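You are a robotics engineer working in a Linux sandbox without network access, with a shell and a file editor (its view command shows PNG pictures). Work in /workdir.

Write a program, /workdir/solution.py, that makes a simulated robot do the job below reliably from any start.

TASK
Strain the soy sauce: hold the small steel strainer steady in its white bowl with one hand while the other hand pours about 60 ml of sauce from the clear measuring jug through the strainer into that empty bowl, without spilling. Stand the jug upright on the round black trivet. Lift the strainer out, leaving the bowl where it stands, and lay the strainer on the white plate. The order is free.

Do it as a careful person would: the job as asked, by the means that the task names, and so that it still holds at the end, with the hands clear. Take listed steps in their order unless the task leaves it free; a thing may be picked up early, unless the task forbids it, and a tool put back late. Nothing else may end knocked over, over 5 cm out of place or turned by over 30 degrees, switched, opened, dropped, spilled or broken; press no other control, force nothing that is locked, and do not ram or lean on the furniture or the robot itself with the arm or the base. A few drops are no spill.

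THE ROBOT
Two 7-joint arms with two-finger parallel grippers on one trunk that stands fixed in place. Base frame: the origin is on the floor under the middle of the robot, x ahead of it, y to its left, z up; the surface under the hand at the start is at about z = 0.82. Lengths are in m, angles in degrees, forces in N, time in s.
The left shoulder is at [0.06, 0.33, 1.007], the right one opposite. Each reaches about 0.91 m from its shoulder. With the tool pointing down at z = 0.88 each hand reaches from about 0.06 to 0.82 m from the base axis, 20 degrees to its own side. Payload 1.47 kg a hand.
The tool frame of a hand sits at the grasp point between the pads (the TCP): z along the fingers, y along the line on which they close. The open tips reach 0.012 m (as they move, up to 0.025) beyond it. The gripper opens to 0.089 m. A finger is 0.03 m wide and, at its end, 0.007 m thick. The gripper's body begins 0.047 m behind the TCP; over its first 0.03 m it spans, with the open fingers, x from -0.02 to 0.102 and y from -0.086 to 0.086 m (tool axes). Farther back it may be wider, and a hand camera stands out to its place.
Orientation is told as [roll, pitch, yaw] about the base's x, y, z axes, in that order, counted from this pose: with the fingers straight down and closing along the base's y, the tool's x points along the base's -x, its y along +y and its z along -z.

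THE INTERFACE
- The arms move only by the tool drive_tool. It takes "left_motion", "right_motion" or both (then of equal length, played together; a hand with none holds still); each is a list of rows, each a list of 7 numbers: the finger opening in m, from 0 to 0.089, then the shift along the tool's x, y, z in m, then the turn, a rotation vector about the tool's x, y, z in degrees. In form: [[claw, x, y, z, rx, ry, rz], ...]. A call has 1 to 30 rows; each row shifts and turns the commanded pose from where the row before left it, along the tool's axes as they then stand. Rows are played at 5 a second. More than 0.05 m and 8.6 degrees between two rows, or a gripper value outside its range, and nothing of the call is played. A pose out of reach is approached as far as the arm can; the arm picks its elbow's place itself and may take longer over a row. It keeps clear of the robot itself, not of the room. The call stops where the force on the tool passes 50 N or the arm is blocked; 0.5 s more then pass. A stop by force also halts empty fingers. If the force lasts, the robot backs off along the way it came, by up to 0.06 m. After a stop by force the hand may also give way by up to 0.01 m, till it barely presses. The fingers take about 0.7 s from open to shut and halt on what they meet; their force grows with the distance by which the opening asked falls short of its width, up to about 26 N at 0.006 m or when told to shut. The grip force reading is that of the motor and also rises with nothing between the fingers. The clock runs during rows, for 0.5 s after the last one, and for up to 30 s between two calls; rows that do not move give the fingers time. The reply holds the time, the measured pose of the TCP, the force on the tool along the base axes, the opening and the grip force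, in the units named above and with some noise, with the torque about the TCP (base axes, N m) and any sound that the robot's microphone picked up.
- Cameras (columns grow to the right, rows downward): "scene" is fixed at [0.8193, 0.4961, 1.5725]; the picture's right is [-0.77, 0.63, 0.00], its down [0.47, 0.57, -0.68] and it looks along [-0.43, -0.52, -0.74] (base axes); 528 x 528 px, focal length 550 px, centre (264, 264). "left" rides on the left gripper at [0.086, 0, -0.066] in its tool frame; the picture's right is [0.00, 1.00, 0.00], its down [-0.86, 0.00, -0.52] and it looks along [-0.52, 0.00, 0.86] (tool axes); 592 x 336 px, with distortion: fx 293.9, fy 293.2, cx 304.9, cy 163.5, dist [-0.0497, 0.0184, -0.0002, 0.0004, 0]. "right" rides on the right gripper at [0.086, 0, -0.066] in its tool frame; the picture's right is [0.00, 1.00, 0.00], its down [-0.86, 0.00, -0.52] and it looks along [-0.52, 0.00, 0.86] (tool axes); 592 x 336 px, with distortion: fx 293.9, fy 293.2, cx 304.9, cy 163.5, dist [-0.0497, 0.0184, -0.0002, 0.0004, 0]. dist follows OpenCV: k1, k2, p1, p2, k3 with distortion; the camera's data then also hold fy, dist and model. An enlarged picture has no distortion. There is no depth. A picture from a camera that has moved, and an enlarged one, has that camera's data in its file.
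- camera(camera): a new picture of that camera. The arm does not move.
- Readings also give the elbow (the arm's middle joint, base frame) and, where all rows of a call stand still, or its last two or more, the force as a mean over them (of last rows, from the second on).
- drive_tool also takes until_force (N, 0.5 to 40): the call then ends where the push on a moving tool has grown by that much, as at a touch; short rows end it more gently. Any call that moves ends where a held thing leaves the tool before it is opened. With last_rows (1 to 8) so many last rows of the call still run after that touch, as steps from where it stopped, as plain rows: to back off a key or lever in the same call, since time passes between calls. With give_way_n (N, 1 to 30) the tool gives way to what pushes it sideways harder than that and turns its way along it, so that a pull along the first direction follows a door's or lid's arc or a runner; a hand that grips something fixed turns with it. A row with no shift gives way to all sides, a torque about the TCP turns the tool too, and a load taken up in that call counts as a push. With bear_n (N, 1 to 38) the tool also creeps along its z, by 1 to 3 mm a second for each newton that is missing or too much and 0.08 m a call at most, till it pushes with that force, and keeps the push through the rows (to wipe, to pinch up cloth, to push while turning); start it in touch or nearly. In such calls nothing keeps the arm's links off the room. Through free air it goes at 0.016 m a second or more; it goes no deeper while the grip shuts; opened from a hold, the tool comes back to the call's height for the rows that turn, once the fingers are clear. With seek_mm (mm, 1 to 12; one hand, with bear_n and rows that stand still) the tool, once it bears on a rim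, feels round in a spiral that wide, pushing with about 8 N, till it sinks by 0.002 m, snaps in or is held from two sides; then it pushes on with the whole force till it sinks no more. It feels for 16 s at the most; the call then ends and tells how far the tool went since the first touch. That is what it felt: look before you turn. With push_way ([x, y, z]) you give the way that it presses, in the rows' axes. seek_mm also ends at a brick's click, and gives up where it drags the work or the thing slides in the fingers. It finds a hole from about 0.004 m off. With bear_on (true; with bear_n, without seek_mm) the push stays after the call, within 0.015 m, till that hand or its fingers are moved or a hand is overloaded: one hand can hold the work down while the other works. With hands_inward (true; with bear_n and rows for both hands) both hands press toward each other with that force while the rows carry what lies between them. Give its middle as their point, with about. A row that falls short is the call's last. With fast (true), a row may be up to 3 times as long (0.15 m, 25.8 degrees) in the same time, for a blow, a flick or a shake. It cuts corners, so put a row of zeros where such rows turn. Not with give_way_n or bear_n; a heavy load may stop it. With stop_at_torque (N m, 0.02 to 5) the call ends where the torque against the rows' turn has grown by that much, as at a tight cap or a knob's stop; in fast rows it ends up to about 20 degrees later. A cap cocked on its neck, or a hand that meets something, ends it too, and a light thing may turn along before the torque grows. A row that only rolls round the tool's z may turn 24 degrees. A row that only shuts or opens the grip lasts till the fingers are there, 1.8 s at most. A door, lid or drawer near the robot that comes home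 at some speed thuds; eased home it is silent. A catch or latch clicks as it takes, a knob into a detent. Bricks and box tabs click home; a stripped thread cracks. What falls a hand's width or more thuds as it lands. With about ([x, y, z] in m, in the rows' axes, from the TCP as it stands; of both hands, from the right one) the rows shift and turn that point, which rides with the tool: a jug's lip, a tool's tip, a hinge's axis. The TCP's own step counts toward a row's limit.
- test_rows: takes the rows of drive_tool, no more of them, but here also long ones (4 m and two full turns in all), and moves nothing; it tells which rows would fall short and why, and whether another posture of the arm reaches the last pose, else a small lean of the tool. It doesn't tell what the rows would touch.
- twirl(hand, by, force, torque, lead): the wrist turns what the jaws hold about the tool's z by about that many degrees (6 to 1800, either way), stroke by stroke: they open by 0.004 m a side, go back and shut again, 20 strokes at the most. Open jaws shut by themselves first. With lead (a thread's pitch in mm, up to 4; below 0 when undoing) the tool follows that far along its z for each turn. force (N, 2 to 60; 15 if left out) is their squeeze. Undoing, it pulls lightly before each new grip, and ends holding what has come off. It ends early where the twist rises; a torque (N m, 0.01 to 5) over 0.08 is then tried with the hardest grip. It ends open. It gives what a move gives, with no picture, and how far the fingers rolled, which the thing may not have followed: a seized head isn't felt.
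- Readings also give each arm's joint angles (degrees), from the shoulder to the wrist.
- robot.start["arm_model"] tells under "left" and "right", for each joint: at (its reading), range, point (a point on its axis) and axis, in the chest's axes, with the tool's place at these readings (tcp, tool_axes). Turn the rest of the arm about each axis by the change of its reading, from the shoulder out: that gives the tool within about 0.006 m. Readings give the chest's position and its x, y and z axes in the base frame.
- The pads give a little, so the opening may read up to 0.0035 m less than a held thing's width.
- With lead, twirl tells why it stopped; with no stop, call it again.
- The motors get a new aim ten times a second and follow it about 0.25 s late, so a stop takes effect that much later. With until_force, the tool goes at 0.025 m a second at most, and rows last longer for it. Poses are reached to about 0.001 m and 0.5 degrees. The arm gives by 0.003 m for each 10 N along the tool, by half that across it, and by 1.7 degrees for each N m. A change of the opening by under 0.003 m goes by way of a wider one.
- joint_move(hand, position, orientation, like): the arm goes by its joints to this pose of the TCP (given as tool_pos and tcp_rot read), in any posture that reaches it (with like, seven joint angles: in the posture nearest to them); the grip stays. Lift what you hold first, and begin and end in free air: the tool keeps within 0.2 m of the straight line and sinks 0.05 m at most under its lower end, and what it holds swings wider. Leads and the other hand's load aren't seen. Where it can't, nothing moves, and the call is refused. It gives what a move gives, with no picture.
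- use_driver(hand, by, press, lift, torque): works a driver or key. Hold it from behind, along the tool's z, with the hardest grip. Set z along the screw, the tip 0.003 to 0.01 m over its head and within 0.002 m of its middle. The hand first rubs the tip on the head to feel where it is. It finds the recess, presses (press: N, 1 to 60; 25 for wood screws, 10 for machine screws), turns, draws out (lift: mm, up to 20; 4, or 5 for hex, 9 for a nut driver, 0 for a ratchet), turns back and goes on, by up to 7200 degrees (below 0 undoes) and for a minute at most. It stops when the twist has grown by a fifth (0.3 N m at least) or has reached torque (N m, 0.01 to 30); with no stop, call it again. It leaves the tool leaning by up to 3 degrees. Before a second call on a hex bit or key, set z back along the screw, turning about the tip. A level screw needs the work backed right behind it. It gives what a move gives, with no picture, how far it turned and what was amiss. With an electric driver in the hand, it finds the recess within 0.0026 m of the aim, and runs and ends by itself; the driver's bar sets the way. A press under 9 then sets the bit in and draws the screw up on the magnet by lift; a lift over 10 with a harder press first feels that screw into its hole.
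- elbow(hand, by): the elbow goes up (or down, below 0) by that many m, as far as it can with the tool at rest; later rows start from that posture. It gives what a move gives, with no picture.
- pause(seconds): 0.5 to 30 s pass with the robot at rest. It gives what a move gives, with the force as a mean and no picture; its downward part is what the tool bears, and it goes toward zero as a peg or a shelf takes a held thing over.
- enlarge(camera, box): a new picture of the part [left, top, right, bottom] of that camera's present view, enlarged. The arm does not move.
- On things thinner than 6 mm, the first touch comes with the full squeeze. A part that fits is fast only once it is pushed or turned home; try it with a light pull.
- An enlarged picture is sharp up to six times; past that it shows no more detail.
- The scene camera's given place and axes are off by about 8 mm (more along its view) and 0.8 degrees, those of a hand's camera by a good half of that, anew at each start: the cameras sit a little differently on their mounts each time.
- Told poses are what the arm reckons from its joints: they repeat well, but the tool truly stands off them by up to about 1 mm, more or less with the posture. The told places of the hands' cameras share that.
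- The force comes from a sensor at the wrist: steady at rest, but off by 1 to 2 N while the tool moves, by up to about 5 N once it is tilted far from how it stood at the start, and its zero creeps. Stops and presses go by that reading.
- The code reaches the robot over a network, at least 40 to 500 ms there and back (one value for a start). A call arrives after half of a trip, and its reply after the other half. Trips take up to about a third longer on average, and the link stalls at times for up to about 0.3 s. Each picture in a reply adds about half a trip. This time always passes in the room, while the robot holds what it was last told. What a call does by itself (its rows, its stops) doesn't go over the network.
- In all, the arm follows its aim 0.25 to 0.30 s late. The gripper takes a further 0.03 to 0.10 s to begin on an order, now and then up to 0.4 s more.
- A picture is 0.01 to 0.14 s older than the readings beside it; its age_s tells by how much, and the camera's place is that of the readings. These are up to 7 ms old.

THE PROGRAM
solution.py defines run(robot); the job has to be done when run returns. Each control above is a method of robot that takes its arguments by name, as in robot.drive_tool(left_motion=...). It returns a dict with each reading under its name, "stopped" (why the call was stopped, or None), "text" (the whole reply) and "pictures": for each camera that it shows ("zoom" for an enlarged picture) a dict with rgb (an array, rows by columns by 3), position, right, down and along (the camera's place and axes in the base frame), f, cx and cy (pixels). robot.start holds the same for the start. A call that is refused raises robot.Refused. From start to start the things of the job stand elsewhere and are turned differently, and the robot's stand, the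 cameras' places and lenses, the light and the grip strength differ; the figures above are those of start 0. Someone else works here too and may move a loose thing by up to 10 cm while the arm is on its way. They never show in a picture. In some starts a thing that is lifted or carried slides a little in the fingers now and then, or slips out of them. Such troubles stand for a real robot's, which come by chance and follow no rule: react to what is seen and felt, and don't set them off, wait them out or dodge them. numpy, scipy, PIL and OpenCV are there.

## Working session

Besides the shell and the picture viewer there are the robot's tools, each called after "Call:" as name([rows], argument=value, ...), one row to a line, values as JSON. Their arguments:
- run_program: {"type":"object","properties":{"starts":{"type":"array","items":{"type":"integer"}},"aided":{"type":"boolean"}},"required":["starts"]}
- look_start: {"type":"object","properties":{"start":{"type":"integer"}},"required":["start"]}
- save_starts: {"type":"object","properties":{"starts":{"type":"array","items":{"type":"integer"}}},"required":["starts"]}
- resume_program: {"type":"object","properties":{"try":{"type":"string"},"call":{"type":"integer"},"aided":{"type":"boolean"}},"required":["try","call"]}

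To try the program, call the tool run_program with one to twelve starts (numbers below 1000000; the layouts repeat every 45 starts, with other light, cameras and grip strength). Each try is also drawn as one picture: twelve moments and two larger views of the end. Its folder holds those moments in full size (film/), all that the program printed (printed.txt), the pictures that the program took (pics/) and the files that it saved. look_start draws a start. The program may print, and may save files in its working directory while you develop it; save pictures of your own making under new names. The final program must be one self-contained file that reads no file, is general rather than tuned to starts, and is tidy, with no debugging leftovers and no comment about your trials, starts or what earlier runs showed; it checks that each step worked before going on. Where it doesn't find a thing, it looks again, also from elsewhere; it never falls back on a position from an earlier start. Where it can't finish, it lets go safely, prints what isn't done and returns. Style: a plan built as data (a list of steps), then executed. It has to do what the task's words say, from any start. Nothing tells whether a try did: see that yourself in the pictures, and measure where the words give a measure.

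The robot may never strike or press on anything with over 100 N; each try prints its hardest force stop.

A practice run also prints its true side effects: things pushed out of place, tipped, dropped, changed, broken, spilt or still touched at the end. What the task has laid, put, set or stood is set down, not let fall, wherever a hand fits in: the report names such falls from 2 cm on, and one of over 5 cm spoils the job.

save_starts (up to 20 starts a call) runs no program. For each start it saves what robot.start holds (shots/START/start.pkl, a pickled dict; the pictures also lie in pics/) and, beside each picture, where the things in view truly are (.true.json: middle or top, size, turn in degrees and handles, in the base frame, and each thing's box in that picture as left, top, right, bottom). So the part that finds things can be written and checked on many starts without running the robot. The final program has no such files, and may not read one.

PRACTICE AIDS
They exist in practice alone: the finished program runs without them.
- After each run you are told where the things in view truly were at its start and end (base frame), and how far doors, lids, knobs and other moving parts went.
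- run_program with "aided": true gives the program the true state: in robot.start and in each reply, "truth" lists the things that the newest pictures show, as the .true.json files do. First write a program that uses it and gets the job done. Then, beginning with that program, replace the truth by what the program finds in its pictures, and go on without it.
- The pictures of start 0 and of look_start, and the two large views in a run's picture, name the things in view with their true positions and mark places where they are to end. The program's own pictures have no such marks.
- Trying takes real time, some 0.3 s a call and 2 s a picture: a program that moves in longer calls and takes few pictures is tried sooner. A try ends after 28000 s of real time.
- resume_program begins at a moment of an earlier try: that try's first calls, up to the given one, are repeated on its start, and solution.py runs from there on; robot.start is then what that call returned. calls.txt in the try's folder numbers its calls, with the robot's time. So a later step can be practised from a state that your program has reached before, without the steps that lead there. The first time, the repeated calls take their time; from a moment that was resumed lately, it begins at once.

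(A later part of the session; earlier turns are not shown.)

Call:
run_program(starts=[1,3,4,6,8,11,12,14,15,16], aided=true)

```text
start 1: the program ran to its end; ended at 208 s after 139 calls; force stops 0; side effects: none; picture: runs/014_start1/film.png
truly, at the start (base frame, m): steel strainer middle [0.659, 0.005, 0.851], turned -173.0 degrees; measuring jug middle [0.413, 0.061, 0.892], turned 61.0 degrees; small bowl middle [0.708, 0.005, 0.845], turned 91.0 degrees; trivet top [0.682, 0.21, 0.838], turned -90.0 degrees; side plate middle [0.432, -0.2, 0.83], turned -90.0 degrees; trivet middle [0.682, 0.21, 0.829], turned -90.0 degrees; aluminium pot middle [0.412, 0.55, 0.876], turned -90.0 degrees
truly, at the end (base frame, m): steel strainer middle [0.424, -0.186, 0.849], turned 126.0 degrees; measuring jug middle [0.678, 0.22, 0.91], turned 111.0 degrees; small bowl middle [0.707, 0.005, 0.845], turned 92.0 degrees; trivet top [0.682, 0.21, 0.838], turned -90.0 degrees; side plate middle [0.432, -0.2, 0.83], turned -90.0 degrees; aluminium pot middle [0.412, 0.55, 0.876], turned -90.0 degrees; chopping board middle [0.7, -0.065, 0.822], turned 91.0 degrees; teaspoon middle [0.632, -0.345, 0.827], turned 10.0 degrees
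truly, parts that move: left table drawer slides from 0 (shut) to 320 (open) mm: 0 at the start, 0 to 0 on the way, 0 at the end; kitchen scale tare button slides from 0 (shut) to 2 (open) mm: -0 at the start, -0 to -0 on the way, -0 at the end
lay the strainer on the plate: stopped in row 12 (right hand): the held thing left the tool; the commanded pose is now the measured one
About 64 ml are in the bowl.

start 3: the program ran to its end; ended at 202 s after 135 calls; force stops 0; side effects: none; picture: runs/014_start3/film.png
truly, at the start (base frame, m): steel strainer middle [0.737, 0.035, 0.851], turned -173.0 degrees; measuring jug middle [0.447, 0.098, 0.892], turned -102.0 degrees; small bowl middle [0.786, 0.035, 0.845], turned 91.0 degrees; trivet top [0.68, 0.216, 0.838], turned 92.0 degrees; side plate middle [0.428, -0.225, 0.83], turned 81.0 degrees
truly, at the end (base frame, m): steel strainer middle [0.421, -0.213, 0.849], turned 120.0 degrees; measuring jug middle [0.671, 0.225, 0.91], turned 110.0 degrees; small bowl middle [0.786, 0.035, 0.845], turned 92.0 degrees; trivet top [0.68, 0.216, 0.838], turned 92.0 degrees; side plate middle [0.428, -0.225, 0.83], turned 81.0 degrees; aluminium pot middle [0.49, 0.58, 0.876], turned -90.0 degrees
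truly, parts that move: kitchen scale tare button slides from 0 (shut) to 2 (open) mm: -0 at the start, -0 to -0 on the way, -0 at the end; dial turns from 0 (shut) to 355 (open) degrees: 0 at the start, 0 to 0 on the way, 0 at the end
About 62 ml are in the bowl.

start 4: the program ran to its end; ended at 188 s after 124 calls; force stops 0; side effects: none; picture: runs/014_start4/film.png
truly, at the start (base frame, m): steel strainer middle [0.653, 0.005, 0.851], turned -173.0 degrees; measuring jug middle [0.383, 0.322, 0.892], turned 86.0 degrees; small bowl middle [0.702, 0.005, 0.845], turned 92.0 degrees; trivet top [0.676, 0.21, 0.838], turned -90.0 degrees; side plate middle [0.355, -0.149, 0.83], turned -5.0 degrees; teaspoon middle [0.626, -0.345, 0.827], turned 10.0 degrees
truly, at the end (base frame, m): steel strainer middle [0.347, -0.136, 0.849], turned 123.0 degrees; measuring jug middle [0.673, 0.222, 0.91], turned 112.0 degrees; small bowl middle [0.702, 0.005, 0.845], turned 91.0 degrees; trivet top [0.676, 0.21, 0.838], turned -90.0 degrees; side plate middle [0.355, -0.149, 0.83], turned -5.0 degrees; aluminium pot middle [0.406, 0.55, 0.876], turned -90.0 degrees
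truly, parts that move: kitchen scale tare button slides from 0 (shut) to 2 (open) mm: -0 at the start, -0 to -0 on the way, -0 at the end; dial turns from 0 (shut) to 355 (open) degrees: 0 at the start, 0 to 0 on the way, 0 at the end
About 61 ml are in the bowl.

start 6: the program ran to its end; ended at 179 s after 132 calls; force stops 0; side effects: none; picture: runs/014_start6/film.png
truly, at the start (base frame, m): steel strainer middle [0.668, 0.055, 0.851], turned -173.0 degrees; measuring jug middle [0.41, 0.331, 0.892], turned -100.0 degrees; small bowl middle [0.717, 0.055, 0.845], turned 91.0 degrees; trivet top [0.637, 0.241, 0.838], turned -4.0 degrees; side plate middle [0.447, -0.193, 0.83], turned 96.0 degrees; trivet middle [0.637, 0.241, 0.829], turned -4.0 degrees
truly, at the end (base frame, m): steel strainer middle [0.436, -0.18, 0.849], turned 132.0 degrees; measuring jug middle [0.631, 0.255, 0.91], turned 114.0 degrees; small bowl middle [0.717, 0.055, 0.845], turned 91.0 degrees; trivet top [0.637, 0.241, 0.838], turned -4.0 degrees; side plate middle [0.447, -0.193, 0.83], turned 96.0 degrees; aluminium pot middle [0.421, 0.6, 0.876], turned -90.0 degrees; teaspoon middle [0.641, -0.295, 0.827], turned 10.0 degrees; chopping board middle [0.709, -0.015, 0.822], turned 91.0 degrees
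truly, parts that move: left table drawer slides from 0 (shut) to 320 (open) mm: 0 at the start, 0 to 0 on the way, 0 at the end; kitchen scale tare button slides from 0 (shut) to 2 (open) mm: -0 at the start, -0 to -0 on the way, -0 at the end
About 65 ml are in the bowl.

start 8: the program ran to its end; ended at 226 s after 144 calls; force stops 0; side effects: none; picture: runs/014_start8/film.png
truly, at the start (base frame, m): steel strainer middle [0.658, -0.045, 0.851], turned -173.0 degrees; measuring jug middle [0.338, 0.084, 0.892], turned -6.0 degrees; small bowl middle [0.707, -0.045, 0.845], turned 91.0 degrees; trivet top [0.606, 0.147, 0.838], turned 3.0 degrees; side plate middle [0.405, -0.206, 0.83], turned 5.0 degrees; trivet middle [0.606, 0.147, 0.829], turned 3.0 degrees; aluminium pot middle [0.411, 0.5, 0.876], turned -90.0 degrees
truly, at the end (base frame, m): steel strainer middle [0.396, -0.194, 0.849], turned 120.0 degrees; measuring jug middle [0.603, 0.161, 0.91], turned 103.0 degrees; small bowl middle [0.707, -0.045, 0.845], turned 91.0 degrees; trivet top [0.606, 0.147, 0.838], turned 3.0 degrees; side plate middle [0.405, -0.206, 0.83], turned 5.0 degrees; aluminium pot middle [0.411, 0.5, 0.876], turned -90.0 degrees; chopping board middle [0.699, -0.115, 0.822], turned 91.0 degrees; trivet middle [0.606, 0.147, 0.829], turned 3.0 degrees
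truly, parts that move: left table drawer slides from 0 (shut) to 320 (open) mm: 0 at the start, 0 to 0 on the way, 0 at the end; kitchen scale tare button slides from 0 (shut) to 2 (open) mm: -0 at the start, -0 to -0 on the way, -0 at the end; dial turns from 0 (shut) to 355 (open) degrees: 0 at the start, 0 to 0 on the way, 0 at the end
pour about 60 ml through the strainer: the fingers missed the jug's handle
About 62 ml are in the bowl.

start 11: the program ran to its end; ended at 221 s after 126 calls; force stops 1, the hardest at 50 N; side effects: none; picture: runs/014_start11/film.png
truly, at the start (base frame, m): steel strainer middle [0.637, -0.08, 0.851], turned -173.0 degrees; measuring jug middle [0.322, 0.028, 0.892], turned -114.0 degrees; small bowl middle [0.686, -0.08, 0.845], turned 92.0 degrees; trivet top [0.66, 0.125, 0.838], turned -90.0 degrees; side plate middle [0.335, -0.361, 0.83], turned -33.0 degrees; trivet middle [0.66, 0.125, 0.829], turned -90.0 degrees; aluminium pot middle [0.39, 0.465, 0.876], turned -90.0 degrees; wooden spoon middle [0.66, 0.26, 0.828], turned -4.0 degrees
truly, at the end (base frame, m): steel strainer middle [0.334, -0.345, 0.849], turned 78.0 degrees; measuring jug middle [0.349, 0.063, 0.892], turned 155.0 degrees; small bowl middle [0.686, -0.08, 0.845], turned 92.0 degrees; trivet top [0.66, 0.125, 0.838], turned -90.0 degrees; side plate middle [0.335, -0.361, 0.83], turned -33.0 degrees; aluminium pot middle [0.39, 0.465, 0.876], turned -90.0 degrees; teaspoon middle [0.61, -0.43, 0.827], turned 10.0 degrees; chopping board middle [0.678, -0.15, 0.822], turned 91.0 degrees
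pour about 60 ml through the strainer: the left arm fell short of its goal
pour about 60 ml through the strainer: the left arm fell short of its goal
pour about 60 ml through the strainer: the left arm fell short of its goal
pour about 60 ml through the strainer: the left arm fell short of its goal
stand the jug on the trivet: the left arm fell short of its goal
stand the jug on the trivet: the left arm fell short of its goal
stand the jug on the trivet: the left arm fell short of its goal
stand the jug on the trivet: the left arm fell short of its goal
lay the strainer on the plate: it found no way there; nothing moved
lay the strainer on the plate: stopped in row 10 (right hand): the force on the tool passed its limit at 50 N (the readings are from after the stop); the commanded pose is now the measured one
lay the strainer on the plate: stopped in row 16 (right hand): the arm was blocked (hand on something outside); the commanded pose is now the measured one
About 0 ml are in the bowl.
Not done: pour about 60 ml through the strainer.
Not done: stand the jug on the trivet.

start 12: the program ran to its end; ended at 187 s after 128 calls; force stops 0; side effects: none; picture: runs/014_start12/film.png
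truly, at the start (base frame, m): steel strainer middle [0.637, 0.023, 0.851], turned -173.0 degrees; measuring jug middle [0.399, 0.06, 0.892], turned -137.0 degrees; small bowl middle [0.686, 0.023, 0.845], turned 91.0 degrees; trivet top [0.66, 0.228, 0.838], turned -90.0 degrees; side plate middle [0.359, -0.347, 0.83], turned 96.0 degrees; trivet middle [0.66, 0.228, 0.829], turned -90.0 degrees
truly, at the end (base frame, m): steel strainer middle [0.36, -0.329, 0.849], turned 91.0 degrees; measuring jug middle [0.657, 0.236, 0.91], turned 112.0 degrees; small bowl middle [0.686, 0.023, 0.845], turned 91.0 degrees; trivet top [0.66, 0.228, 0.838], turned -90.0 degrees; side plate middle [0.359, -0.347, 0.83], turned 96.0 degrees; teaspoon middle [0.61, -0.327, 0.827], turned 10.0 degrees; aluminium pot middle [0.39, 0.568, 0.876], turned -90.0 degrees; chopping board middle [0.678, -0.047, 0.822], turned 91.0 degrees
truly, parts that move: kitchen scale tare button slides from 0 (shut) to 2 (open) mm: -0 at the start, -0 to -0 on the way, -0 at the end; dial turns from 0 (shut) to 355 (open) degrees: 0 at the start, 0 to 0 on the way, 0 at the end
About 63 ml are in the bowl.

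start 14: the program ran to its end; ended at 231 s after 129 calls; force stops 0; side effects: none; picture: runs/014_start14/film.png
truly, at the start (base frame, m): steel strainer middle [0.687, 0.003, 0.851], turned -173.0 degrees; measuring jug middle [0.4, 0.144, 0.892], turned 5.0 degrees; small bowl middle [0.736, 0.003, 0.845], turned 91.0 degrees; trivet top [0.679, 0.187, 0.838], turned -4.0 degrees; side plate middle [0.384, -0.225, 0.83], turned -29.0 degrees; trivet middle [0.679, 0.187, 0.829], turned -4.0 degrees; aluminium pot middle [0.44, 0.548, 0.876], turned -90.0 degrees
truly, at the end (base frame, m): steel strainer middle [0.378, -0.21, 0.849], turned 115.0 degrees; measuring jug middle [0.676, 0.197, 0.91], turned 108.0 degrees; small bowl middle [0.736, 0.003, 0.845], turned 91.0 degrees; trivet top [0.679, 0.187, 0.838], turned -4.0 degrees; side plate middle [0.384, -0.225, 0.83], turned -29.0 degrees; aluminium pot middle [0.44, 0.548, 0.876], turned -90.0 degrees
truly, parts that move: left table drawer slides from 0 (shut) to 320 (open) mm: 0 at the start, 0 to 0 on the way, 0 at the end; kitchen scale tare button slides from 0 (shut) to 2 (open) mm: -0 at the start, -0 to -0 on the way, -0 at the end; dial turns from 0 (shut) to 355 (open) degrees: 0 at the start, 0 to 0 on the way, 0 at the end
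About 59 ml are in the bowl.

start 15: the program ran to its end; ended at 231 s after 135 calls; force stops 0; side effects: none; picture: runs/014_start15/film.png
truly, at the start (base frame, m): steel strainer middle [0.594, 0.055, 0.851], turned -173.0 degrees; measuring jug middle [0.327, 0.013, 0.892], turned 121.0 degrees; small bowl middle [0.643, 0.055, 0.845], turned 91.0 degrees; trivet top [0.671, 0.238, 0.838], turned 0.0 degrees; side plate middle [0.316, -0.255, 0.83], turned 122.0 degrees; teaspoon middle [0.567, -0.295, 0.827], turned 10.0 degrees; trivet middle [0.671, 0.238, 0.829], turned 0.0 degrees; chopping board middle [0.635, -0.015, 0.822], turned 91.0 degrees
truly, at the end (base frame, m): steel strainer middle [0.314, -0.237, 0.849], turned 100.0 degrees; measuring jug middle [0.67, 0.249, 0.91], turned 116.0 degrees; small bowl middle [0.643, 0.055, 0.845], turned 91.0 degrees; trivet top [0.671, 0.238, 0.838], turned 0.0 degrees; side plate middle [0.316, -0.255, 0.83], turned 122.0 degrees; aluminium pot middle [0.347, 0.6, 0.876], turned -90.0 degrees; teaspoon middle [0.567, -0.295, 0.827], turned 10.0 degrees; chopping board middle [0.635, -0.015, 0.822], turned 91.0 degrees
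truly, parts that move: kitchen scale tare button slides from 0 (shut) to 2 (open) mm: -0 at the start, -0 to -0 on the way, -0 at the end; dial turns from 0 (shut) to 355 (open) degrees: 0 at the start, 0 to 0 on the way, 0 at the end
About 62 ml are in the bowl.

start 16: the program ran to its end; ended at 170 s after 126 calls; force stops 0; side effects: none; picture: runs/014_start16/film.png
truly, at the start (base frame, m): steel strainer middle [0.648, 0.055, 0.851], turned -173.0 degrees; measuring jug middle [0.39, 0.311, 0.892], turned 116.0 degrees; small bowl middle [0.697, 0.055, 0.845], turned 91.0 degrees; trivet top [0.671, 0.26, 0.838], turned -90.0 degrees; side plate middle [0.386, -0.197, 0.83], turned -112.0 degrees
truly, at the end (base frame, m): steel strainer middle [0.376, -0.185, 0.849], turned 124.0 degrees; measuring jug middle [0.665, 0.275, 0.91], turned 118.0 degrees; small bowl middle [0.697, 0.055, 0.845], turned 92.0 degrees; trivet top [0.671, 0.26, 0.838], turned -90.0 degrees; side plate middle [0.386, -0.197, 0.83], turned -112.0 degrees; aluminium pot middle [0.401, 0.6, 0.876], turned -90.0 degrees; teaspoon middle [0.621, -0.295, 0.827], turned 10.0 degrees; chopping board middle [0.689, -0.015, 0.822], turned 91.0 degrees
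truly, parts that move: kitchen scale tare button slides from 0 (shut) to 2 (open) mm: -0 at the start, -0 to -0 on the way, -0 at the end; dial turns from 0 (shut) to 355 (open) degrees: 0 at the start, 0 to 0 on the way, 0 at the end
About 62 ml are in the bowl.
```

```bash
cd /workdir; grep -v "match" runs/014_start11/log.txt | cut -c1-230 | head -150
```

```text
  1   l t=3.5 joint[0] search.look_out.swing.park.travel [0.3767 0.3802 1.1933] [-16 -55   1 136  11  64 -17] elb 1.22 F [-0.2, -0.1, 0.1] M [-0.01, -0.02, 0.03] 0.0888  
  2   r t=6.9 joint[0] search.look_out.swing.travel [ 0.3764 -0.3797  1.1938] [-16 -55   1 136  10  64 -16] elb 1.22 F [-0.3, 1.0, -0.5] M [-0.08, -0.07, -0.05] 0.0888  
003_r_search.look_out
  4   l t=11.4 joint[0] search.look_out.swing.travel [0.534  0.1196 1.1388] [ 38 -20  -7 127 -45  36  59] elb 1.30 F [0.0, -0.2, 0.6] M [-0.02, 0.07, 0.05] 0.0888  
005_l_search.look_out
  6   l t=14.1 joint[0] search.look_out.swing.travel [0.3756 0.1402 1.2135] [ 52 -40  -3 123 -30  73  51] elb 1.27 F [0.0, 0.3, 0.3] M [-0.07, 0.04, 0.01] 0.0888  
007_l_search.look_out
008_l_take_jug.look_out
  9   l t=17.2 joint[0] take_jug.sight_jug.swing.travel [0.2687 0.0448 1.0818] [ 72 -36   1 138 -33  70  82] elb 1.27 F [-0.4, 0.0, 0.3] M [-0.03, -0.02, 0.03] 0.0888  
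010_l_take_jug.sight_jug
        best stand [0.36  0.045 0.82 ] 150.0 awk 0.8277431127692347 0.0 clear [0.115  0.1172 0.1195 0.122  0.1247 0.1274 0.1302 0.133  0.1357 0.1385 0.1413 0.144 ]
 11   l t=21.0 joint[0] take_jug.slide_jug.swing.travel [ 0.2932 -0.038   1.0422] [ 54  -8   3 114   0  75 123] elb 1.30 F [0.0, -0.1, 0.0] M [0.0, 0.0, 0.0] 0.0888  
 12   l t=22.4 drive[1] take_jug.slide_jug.grip [ 0.2932 -0.038   1.0421] [ 54  -9   3 114   0  75 123] elb 1.31 F [0.0, 0.0, 0.0] M [0.01, 0.0, 0.01] 0.05  
013_l_take_jug.slide_jug
 14   l t=24.5 drive[3] take_jug.slide_jug [ 0.2949 -0.0391  0.9918] [ 54  -7   3 120   1  67 124] elb 1.30 F [0.0, -0.3, 0.3] M [0.05, 0.01, 0.01] 0.05  
 15   l t=27.7 drive[9] take_jug.slide_jug [ 0.2951 -0.0386  0.9419] [ 53  -4   4 126   0  58 124] elb 1.30 F [0.1, 0.0, 0.0] M [0.01, 0.02, 0.01] 0.05  
 16   l t=29.1 drive[1] take_jug.slide_jug.grip [ 0.295  -0.0386  0.9418] [ 53  -4   4 126   0  58 124] elb 1.30 F [-0.5, -0.2, 0.1] M [0.01, -0.07, 0.03] 0.0219  
 17   l t=31.0 drive[5] take_jug.slide_jug [ 0.3259 -0.0354  0.9429] [ 52  -2   2 123   0  59 121] elb 1.30 F [-0.2, -0.3, -0.9] M [0.05, 0.04, 0.06] 0.0219  
 18   l t=35.8 drive[20] take_jug.slide_jug [0.2834 0.0864 0.9432] [ 59 -26 -11 146  -5  61  24] elb 1.29 F [-0.8, 0.3, -0.4] M [0.05, 0.03, 0.02] 0.0219  
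 19   l t=37.0 drive[2] take_jug.slide_jug.shift [0.283  0.0864 0.942 ] [ 59 -26 -11 146  -6  60  24] elb 1.29 F [-0.7, 1.1, 0.9] M [-0.09, 0.01, 0.03] 0.0219  
 20   l t=38.5 drive[1] take_jug.slide_jug.grip [0.283  0.0865 0.9419] [ 59 -26 -11 146  -5  60  24] elb 1.29 F [0.2, 0.0, -0.2] M [0.0, 0.04, 0.01] 0.0497  
 21   l t=40.7 drive[7] take_jug.slide_jug.shift [0.2838 0.0864 1.0713] [ 60 -29  -9 127  -4  82  24] elb 1.29 F [-0.1, -0.1, -0.2] M [0.03, 0.0, 0.0] 0.0497  
022_l_take_jug.slide_jug
 23   l t=44.5 joint[0] take_jug.swing.travel [0.2438 0.0261 1.0961] [ 83  18   3  96 -45 133 140] elb 1.27 F [-1.3, -0.6, 0.4] M [-0.06, -0.02, -0.09] 0.0497  
 24   l t=46.2 drive[4] take_jug.shift [0.2434 0.026  1.0358] [ 83  21   3 100 -41 127 146] elb 1.26 F [-1.3, -0.9, 0.2] M [-0.03, -0.03, -0.08] 0.0297  
025_l_take_jug
 26   l t=48.3 drive[9] take_jug [0.2432 0.0257 1.0173] [ 82  22   4 101 -40 125 148] elb 1.26 F [-1.5, -0.9, 0.5] M [-0.08, -0.02, -0.11] 0.0297  
pour about 60 ml through the strainer: the left arm fell short of its goal
 27   l t=50.0 drive[4] take_stock.let_go.rise.shift [0.2437 0.0261 1.0707] [ 83  19   4  98 -43 131 142] elb 1.27 F [-1.1, -0.8, 0.3] M [-0.05, -0.02, -0.06] 0.0297  
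 28   l t=52.8 joint[0] take_jug.look_out.swing.travel [0.3754 0.1402 1.2132] [ 52 -39  -3 122 -30  73  51] elb 1.27 F [-0.4, 0.2, 0.6] M [-0.04, 0.01, 0.01] 0.0297  
029_l_take_jug.look_out
 30   l t=54.8 joint[0] take_jug.sight_jug.swing.travel [0.298  0.0469 1.0816] [ 66 -35   1 137 -33  67  77] elb 1.28 F [-0.3, -0.1, 0.2] M [-0.02, 0.0, 0.03] 0.0297  
031_l_take_jug.sight_jug
        best stand [0.3604 0.0458 0.82  ] 150.0 awk 0.0 0.0 clear [0.1542 0.1542 0.1542 0.1542 0.1542 0.1542 0.1542 0.1542 0.1542 0.1542 0.1542 0.1542]
 32   l t=58.8 joint[0] take_jug.swing.travel [0.2439 0.0297 1.0964] [ 85  16   2  98 -45 132 139] elb 1.27 F [-1.4, -0.5, 0.6] M [-0.1, 0.0, -0.12] 0.0297  
 33   l t=60.5 drive[4] take_jug.shift [0.2442 0.0299 1.0355] [ 84  20   2 102 -42 126 146] elb 1.26 F [-1.5, -0.7, 0.7] M [-0.1, 0.0, -0.11] 0.0297  
034_l_take_jug
 35   l t=62.7 drive[9] take_jug [0.2449 0.0303 1.0132] [ 84  22   2 104 -41 124 148] elb 1.26 F [-1.2, -0.5, 0.3] M [-0.05, -0.02, -0.09] 0.0297  
pour about 60 ml through the strainer: the left arm fell short of its goal
 36   l t=64.4 drive[4] take_stock.let_go.rise.shift [0.2444 0.03   1.0703] [ 84  18   2 100 -44 129 142] elb 1.27 F [-1.5, -0.9, 0.2] M [-0.03, -0.04, -0.09] 0.0297  
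 37   l t=67.2 joint[0] take_jug.look_out.swing.travel [0.3753 0.1405 1.2136] [ 52 -39  -3 122 -30  74  51] elb 1.27 F [-0.4, 0.1, 0.5] M [-0.03, 0.0, 0.02] 0.0297  
038_l_take_jug.look_out
 39   l t=69.3 joint[0] take_jug.sight_jug.swing.travel [0.2984 0.0469 1.0824] [ 66 -35   1 137 -33  67  77] elb 1.28 F [-0.1, -0.4, 0.4] M [0.02, 0.02, 0.05] 0.0297  
040_l_take_jug.sight_jug
        best stand [0.36   0.0463 0.82  ] 150.0 awk 0.0 0.0 clear [0.1561 0.1561 0.1561 0.1561 0.1561 0.1561 0.1561 0.1561 0.1561 0.1561 0.1561 0.1561]
 41   l t=73.0 joint[0] take_jug.swing.travel [0.2434 0.0307 1.0961] [ 85  16   2  98 -45 132 139] elb 1.27 F [-1.4, -0.8, 0.1] M [-0.01, -0.03, -0.08] 0.0297  
 42   l t=74.7 drive[4] take_jug.shift [0.2436 0.0313 1.0362] [ 84  19   2 103 -42 126 146] elb 1.27 F [-1.0, -0.6, 0.4] M [-0.06, -0.02, -0.06] 0.0297  
043_l_take_jug
 44   l t=76.8 drive[9] take_jug [0.2435 0.0313 1.0115] [ 84  21   2 104 -41 123 148] elb 1.26 F [-1.5, -1.0, 0.6] M [-0.08, -0.01, -0.08] 0.0297  
pour about 60 ml through the strainer: the left arm fell short of its goal
 45   l t=78.5 drive[4] take_stock.let_go.rise.shift [0.244  0.0318 1.0709] [ 84  17   3 101 -44 129 142] elb 1.27 F [-1.4, -0.9, 0.3] M [-0.04, -0.03, -0.08] 0.0297  
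 46   l t=81.3 joint[0] take_jug.look_out.swing.travel [0.3757 0.1408 1.2135] [ 52 -40  -3 123 -30  73  51] elb 1.27 F [0.1, 0.0, 0.2] M [-0.03, 0.03, 0.03] 0.0297  
047_l_take_jug.look_out
 48   l t=83.4 joint[0] take_jug.sight_jug.swing.travel [0.2986 0.0475 1.0816] [ 66 -35   1 137 -33  67  77] elb 1.28 F [0.0, 0.3, 0.4] M [-0.06, 0.04, 0.0] 0.0297  
049_l_take_jug.sight_jug
        best stand [0.36   0.0458 0.82  ] 150.0 awk 0.0 0.0 clear [0.1539 0.1539 0.1539 0.1539 0.1539 0.1539 0.1539 0.1539 0.1539 0.1539 0.1539 0.1539]
 50   l t=87.2 joint[0] take_jug.swing.travel [0.2436 0.0298 1.0961] [ 82  16   5  98 -45 132 140] elb 1.27 F [-1.4, -1.1, 0.6] M [-0.07, 0.0, -0.07] 0.0297  
 51   l t=88.8 drive[4] take_jug.shift [0.2439 0.0302 1.0362] [ 84  20   2 102 -42 126 146] elb 1.26 F [-1.2, -0.8, 0.5] M [-0.07, -0.02, -0.08] 0.0297  
052_l_take_jug
 53   l t=91.0 drive[9] take_jug [0.2441 0.0305 1.0136] [ 84  21   2 104 -41 124 148] elb 1.26 F [-1.4, -1.0, 0.3] M [-0.04, -0.04, -0.08] 0.0297  
pour about 60 ml through the strainer: the left arm fell short of its goal
 54   l t=92.7 drive[4] take_stock.let_go.rise.shift [0.2446 0.0306 1.0701] [ 84  18   3 100 -44 129 142] elb 1.27 F [-1.3, -0.9, 0.4] M [-0.06, -0.02, -0.06] 0.0297  
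 55   l t=95.5 joint[0] take_jug.look_out.swing.travel [0.3747 0.1405 1.2136] [ 52 -40  -3 123 -30  73  51] elb 1.27 F [-0.1, 0.0, 0.1] M [-0.02, -0.01, 0.03] 0.0297  
056_l_take_jug.look_out
 57   l t=97.6 joint[0] take_jug.sight_jug.swing.travel [0.2985 0.0477 1.082 ] [ 66 -35   1 137 -33  67  77] elb 1.28 F [-0.3, 0.0, 0.5] M [-0.03, 0.01, 0.02] 0.0297  
058_l_take_jug.sight_jug
        best stand [0.3598 0.0465 0.82  ] 150.0 awk 0.0 0.0 clear [0.1558 0.1558 0.1558 0.1558 0.1558 0.1558 0.1558 0.1558 0.1558 0.1558 0.1558 0.1558]
 59   l t=101.3 joint[0] take_jug.swing.travel [0.2434 0.0298 1.0954] [ 83  16   5  98 -45 132 140] elb 1.27 F [-1.5, -1.3, -0.4] M [0.04, -0.06, -0.09] 0.0297  
 60   l t=102.9 drive[4] take_jug.shift [0.2442 0.0307 1.0358] [ 82  20   5 102 -42 126 146] elb 1.27 F [-1.6, -0.8, 0.6] M [-0.09, -0.02, -0.12] 0.0297  
061_l_take_jug
 62   l t=105.1 drive[9] take_jug [0.2444 0.0303 1.0122] [ 82  22   5 104 -41 124 148] elb 1.26 F [-1.4, -1.1, 0.5] M [-0.06, -0.01, -0.08] 0.0297  
stand the jug on the trivet: the left arm fell short of its goal
 63   l t=106.8 drive[4] take_stock.let_go.rise.shift [0.2441 0.0311 1.0705] [ 82  18   5 100 -44 130 142] elb 1.27 F [-1.3, -0.8, 0.2] M [-0.03, -0.04, -0.08] 0.0297  
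 64   l t=109.6 joint[0] take_jug.look_out.swing.travel [0.3753 0.1408 1.2129] [ 52 -40  -3 123 -30  73  52] elb 1.27 F [-0.5, -0.1, 0.5] M [-0.01, -0.01, 0.03] 0.0297  
065_l_take_jug.look_out
 66   l t=111.7 joint[0] take_jug.sight_jug.swing.travel [0.2976 0.0471 1.0817] [ 66 -35   1 138 -33  67  77] elb 1.28 F [0.2, 0.2, 0.6] M [-0.05, 0.08, 0.0] 0.0297  
067_l_take_jug.sight_jug
        best stand [0.3604 0.046  0.82  ] 150.0 awk 0.0 0.0 clear [0.1541 0.1541 0.1541 0.1541 0.1541 0.1541 0.1541 0.1541 0.1541 0.1541 0.1541 0.1541]
 68   l t=115.3 joint[0] take_jug.swing.travel [0.244  0.0305 1.0965] [ 82  16   5  98 -46 132 139] elb 1.27 F [-1.9, -1.2, 0.7] M [-0.08, -0.03, -0.12] 0.0297  
 69   l t=117.0 drive[4] take_jug.shift [0.2445 0.0312 1.0355] [ 82  20   5 103 -42 126 146] elb 1.26 F [-1.6, -0.8, 0.6] M [-0.09, -0.02, -0.12] 0.0297  
070_l_take_jug
 71   l t=119.2 drive[9] take_jug [0.2443 0.0314 1.0116] [ 84  21   2 104 -40 123 148] elb 1.26 F [-1.3, -1.0, 0.1] M [-0.02, -0.03, -0.07] 0.0297  
stand the jug on the trivet: the left arm fell short of its goal
 72   l t=120.9 drive[4] take_stock.let_go.rise.shift [0.2444 0.0316 1.0704] [ 84  17   2 100 -44 129 142] elb 1.27 F [-1.3, -0.9, 0.0] M [0.0, -0.05, -0.07] 0.0297  
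 73   l t=123.8 joint[0] take_jug.look_out.swing.travel [0.3755 0.1402 1.2133] [ 52 -39  -3 122 -30  74  51] elb 1.27 F [-0.6, -0.1, 0.8] M [-0.02, 0.0, 0.03] 0.0297  
074_l_take_jug.look_out
 75   l t=126.0 joint[0] take_jug.sight_jug.swing.travel [0.2984 0.0474 1.082 ] [ 66 -35   1 137 -33  67  77] elb 1.28 F [-0.2, 0.1, 0.8] M [-0.05, 0.04, 0.01] 0.0297  
076_l_take_jug.sight_jug
        best stand [0.3598 0.0463 0.82  ] 150.0 awk 0.0 0.0 clear [0.1535 0.1535 0.1535 0.1535 0.1535 0.1535 0.1535 0.1535 0.1535 0.1535 0.1535 0.1535]
 77   l t=129.7 joint[0] take_jug.swing.travel [0.2439 0.0295 1.0958] [ 83  16   4  98 -45 132 139] elb 1.27 F [-1.5, -0.9, 0.5] M [-0.07, -0.02, -0.1] 0.0297  
 78   l t=131.3 drive[4] take_jug.shift [0.244  0.0297 1.0357] [ 82  20   4 102 -42 126 146] elb 1.26 F [-1.5, -1.1, 0.2] M [-0.03, -0.05, -0.09] 0.0297  
079_l_take_jug
 80   l t=133.5 drive[9] take_jug [0.244  0.0292 1.0133] [ 82  22   4 103 -41 124 148] elb 1.26 F [-1.2, -0.8, 0.5] M [-0.08, -0.01, -0.08] 0.0297  
stand the jug on the trivet: the left arm fell short of its goal
 81   l t=135.2 drive[4] take_stock.let_go.rise.shift [0.2437 0.0292 1.0704] [ 83  18   4 100 -44 130 143] elb 1.27 F [-1.4, -0.8, 0.3] M [-0.05, -0.03, -0.11] 0.0297  
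 82   l t=138.0 joint[0] take_jug.look_out.swing.travel [0.3752 0.1405 1.2135] [ 52 -40  -3 123 -30  73  51] elb 1.27 F [-0.2, -0.3, 0.3] M [0.02, 0.0, 0.05] 0.0297  
083_l_take_jug.look_out
 84   l t=140.8 joint[0] take_jug.sight_jug.swing.travel [0.2987 0.0473 1.0833] [ 66 -35   0 137 -33  67  77] elb 1.28 F [-0.4, -0.3, 0.5] M [0.02, -0.01, 0.04] 0.0297  
085_l_take_jug.sight_jug
        best stand [0.36   0.0464 0.82  ] 150.0 awk 0.0 0.0 clear [0.1536 0.1536 0.1536 0.1536 0.1536 0.1536 0.1536 0.1536 0.1536 0.1536 0.1536 0.1536]
 86   l t=144.7 joint[0] take_jug.swing.travel [0.2442 0.0317 1.0967] [ 82  16   5  98 -46 132 140] elb 1.27 F [-1.3, -1.1, 0.3] M [-0.05, -0.02, -0.07] 0.0297  
 87   l t=146.3 drive[4] take_jug.shift [0.2434 0.0309 1.0366] [ 84  20   2 103 -42 126 145] elb 1.27 F [-1.5, -1.2, 0.2] M [-0.01, -0.04, -0.09] 0.0297  
088_l_take_jug
 89   l t=148.5 drive[9] take_jug [0.2433 0.0311 1.0135] [ 84  21   2 104 -41 124 148] elb 1.26 F [-1.5, -1.1, 0.4] M [-0.05, -0.01, -0.09] 0.0297  
stand the jug on the trivet: the left arm fell short of its goal
 90   l t=150.9 drive[4] take_stock.let_go.rise.shift [0.2437 0.0313 1.0692] [ 84  17   3 101 -43 129 142] elb 1.27 F [-1.0, -0.8, 0.3] M [-0.04, -0.01, -0.05] 0.0297  
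 91   l t=155.1 joint[0] strainer_lies.sight_strainer.swing.park.travel [0.3768 0.3801 1.1929] [-16 -55   0 136  10  64 -17] elb 1.22 F [0.0, -0.4, 0.7] M [0.02, 0.06, 0.06] 0.0297  
92 joint_move REFUSED it found no way there; nothing moved {'hand': 'right', 'position': [0.540417312068534, -0.07899081851103955, 1.038], 'orientation': [0.0, 59.999999999999986, 180.0], 'like': [43.564703872784804, -1.9115834769
lay the strainer on the plate: it found no way there; nothing moved
 93   r t=158.8 joint[0] strainer_lies.sight_strainer.swing.travel [ 0.5408 -0.079   1.0378] [ 36 -10  -4 134 -88  28 106] elb 1.30 F [0.1, 0.6, 0.5] M [0.01, 0.09, -0.02] 0.0888  
094_r_strainer_lies.sight_strainer
 95   r t=161.7 drive[3] take_strainer.sight_strainer.swing.travel [ 0.5372 -0.0933  1.038 ] [ 34 -12  -7 136 -99  17 108] elb 1.30 F [0.4, 0.9, 0.4] M [-0.02, 0.1, -0.04] 0.0888  
096_r_take_strainer.sight_strainer
 97   r t=165.1 drive[6] take_strainer [ 0.5393 -0.0917  0.923 ] [  38    2   -6  140 -138   35  154] elb 1.30 F [0.1, 0.7, 0.4] M [0.0, 0.08, -0.02] 0.0548  
098_r_take_strainer
 99   r t=168.7 drive[9] take_strainer [ 0.5571 -0.0878  0.8759] [  37   11   -5  137 -143   40  161] elb 1.28 F [0.5, 0.7, 0.5] M [0.01, 0.12, 0.01] 0.0548  
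100   r t=170.2 drive[1] take_strainer.take.grip [ 0.557  -0.0879  0.8761] [  37   11   -5  137 -143   40  161] elb 1.28 F [0.7, 0.9, 0.6] M [0.0, 0.13, -0.01] 0.0292  
101   r t=173.4 drive[12] lay_strainer.bring [ 0.5569 -0.0888  0.9272] [  36    4   -5  136 -138   33  153] elb 1.30 F [0.5, 0.7, 0.1] M [0.0, 0.15, 0.0] 0.0292  
102   l t=176.3 pause[0] lay_strainer [0.3769 0.38   1.193 ] [-16 -55   0 136  10  64 -17] elb 1.22 F [-0.1, -0.3, 0.4] M [0.01, 0.02, 0.04] 0.0297  
103_r_lay_strainer
        INHAND strainer [-0.5 -0.4  2.2] [-0.4  0.  -1.4]
104   r t=178.1 drive[2] lay_strainer.shift [ 0.5572 -0.0884  0.9308] [  36    3   -5  136 -138   33  153] elb 1.30 F [0.3, 1.1, 0.0] M [-0.03, 0.12, -0.06] 0.0292  
105   r t=181.5 drive[13] lay_strainer.bring [ 0.4389 -0.127   0.9305] [ 49   2   9 140 -74  75 140] elb 1.30 F [0.2, 0.7, 0.2] M [0.08, 0.13, -0.11] 0.0292  
106   r t=184.3 drive[18] lay_strainer.bring [ 0.3931 -0.1692  0.9242] [ 49   9   9 130 -53  91 147] elb 1.29 F [0.4, 0.7, 1.3] M [0.11, 0.13, -0.23] 0.0292 stopped in row 10 (right hand): the force on the tool passed its limit at
lay the strainer on the plate: stopped in row 10 (right hand): the force on the tool passed its limit at 50 N (the readings are from after the stop); the commanded pose is now the measured one
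107   r t=185.8 drive[3] lay_strainer.bring [ 0.3935 -0.169   0.9309] [ 49   8   9 130 -53  92 147] elb 1.29 F [0.3, 0.7, 0.0] M [0.07, 0.09, -0.15] 0.0292  
108   l t=188.7 pause[0] lay_strainer [0.3771 0.3799 1.1931] [-16 -55   0 136  10  64 -17] elb 1.22 F [0.0, -0.5, 0.4] M [0.04, 0.04, 0.06] 0.0297  
109_r_lay_strainer
        INHAND strainer [ 2.1 -0.2  5.6] [ -0.9 -15.5   1.6]
110   r t=192.1 drive[10] lay_strainer.shift [ 0.3934 -0.1684  0.9739] [ 49   4  10 129 -53  96 142] elb 1.30 F [-0.1, 0.6, -0.4] M [0.02, 0.04, -0.1] 0.0292  
111   r t=194.0 drive[5] lay_strainer.bring [ 0.3758 -0.2012  0.9737] [ 47   6   8 125 -45 103 146] elb 1.29 F [0.1, 0.7, -0.1] M [0.06, 0.06, -0.12] 0.0292  
112   r t=196.3 drive[7] lay_strainer.bring [ 0.3515 -0.2673  0.9528] [ 41   9   2 125 -36 106 154] elb 1.29 F [0.5, 0.4, 0.1] M [0.08, 0.05, -0.17] 0.0292  
113_r_lay_strainer.sight_plate
114   r t=200.8 drive[17] lay_strainer.bring [ 0.3594 -0.2614  0.8885] [ 40  17   2 126 -36  98 160] elb 1.27 F [0.4, 0.9, 0.6] M [0.07, 0.03, -0.13] 0.0292 stopped in row 16 (right hand): the arm was blocked (hand on something ou
lay the strainer on the plate: stopped in row 16 (right hand): the arm was blocked (hand on something outside); the commanded pose is now the measured one
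115   r t=203.6 drive[10] lay_strainer.bring [ 0.3591 -0.2618  0.9301] [ 41  12   2 125 -36 103 156] elb 1.28 F [0.3, 0.7, -0.1] M [0.03, 0.04, -0.14] 0.0292  
116   l t=206.4 pause[0] lay_strainer [0.3773 0.3796 1.193 ] [-15 -55   0 136  10  64 -17] elb 1.22 F [-0.1, -0.4, 0.4] M [0.03, 0.03, 0.06] 0.0297  
117_r_lay_strainer
        INHAND strainer [2.3 0.5 2.5] [-0.6 -4.6  1.5]
118   r t=208.6 drive[4] lay_strainer.shift [ 0.3583 -0.2616  0.9434] [ 41  10   2 124 -36 104 155] elb 1.29 F [0.7, 0.8, -0.4] M [-0.01, 0.07, -0.2] 0.0292  
119   r t=209.9 drive[2] lay_strainer.bring [ 0.3546 -0.2634  0.942 ] [ 41  10   2 125 -36 104 155] elb 1.29 F [0.4, 0.2, -0.1] M [0.07, 0.04, -0.16] 0.0292  
120   r t=211.3 drive[3] lay_strainer.bring [ 0.3502 -0.2666  0.9218] [ 40  12   2 126 -36 102 156] elb 1.28 F [0.3, 1.2, 0.1] M [0.03, 0.04, -0.13] 0.0292  
121_r_lay_strainer.sight_plate
122   r t=214.9 drive[11] lay_strainer.bring [ 0.3504 -0.2661  0.8738] [ 40  18   2 127 -36  97 160] elb 1.27 F [1.0, 1.0, 1.4] M [-0.08, 0.05, -0.19] 0.0292  
123   r t=216.2 drive[1] lay_strainer.let_go.grip [ 0.3502 -0.2661  0.8728] [ 40  18   2 127 -36  96 160] elb 1.27 F [0.4, 0.4, 0.3] M [0.02, 0.05, -0.15] 0.0548  
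124   r t=218.9 drive[9] lay_strainer.let_go.rise.shift [ 0.3495 -0.2664  1.0703] [ 41   0   3 116 -39 121 143] elb 1.30 F [0.5, 0.6, -0.2] M [-0.06, 0.07, -0.17] 0.0548  
125   r t=220.4 drive[3] strainer_lies.sight_strainer.swing.travel [ 0.3539 -0.2456  1.0383] [ 41   0   3 117 -34 114 145] elb 1.30 F [0.3, 0.5, 0.1] M [-0.02, 0.05, -0.13] 0.0548  
126_r_strainer_lies.sight_strainer
About 0 ml are in the bowl.
Not done: pour about 60 ml through the strainer.
```

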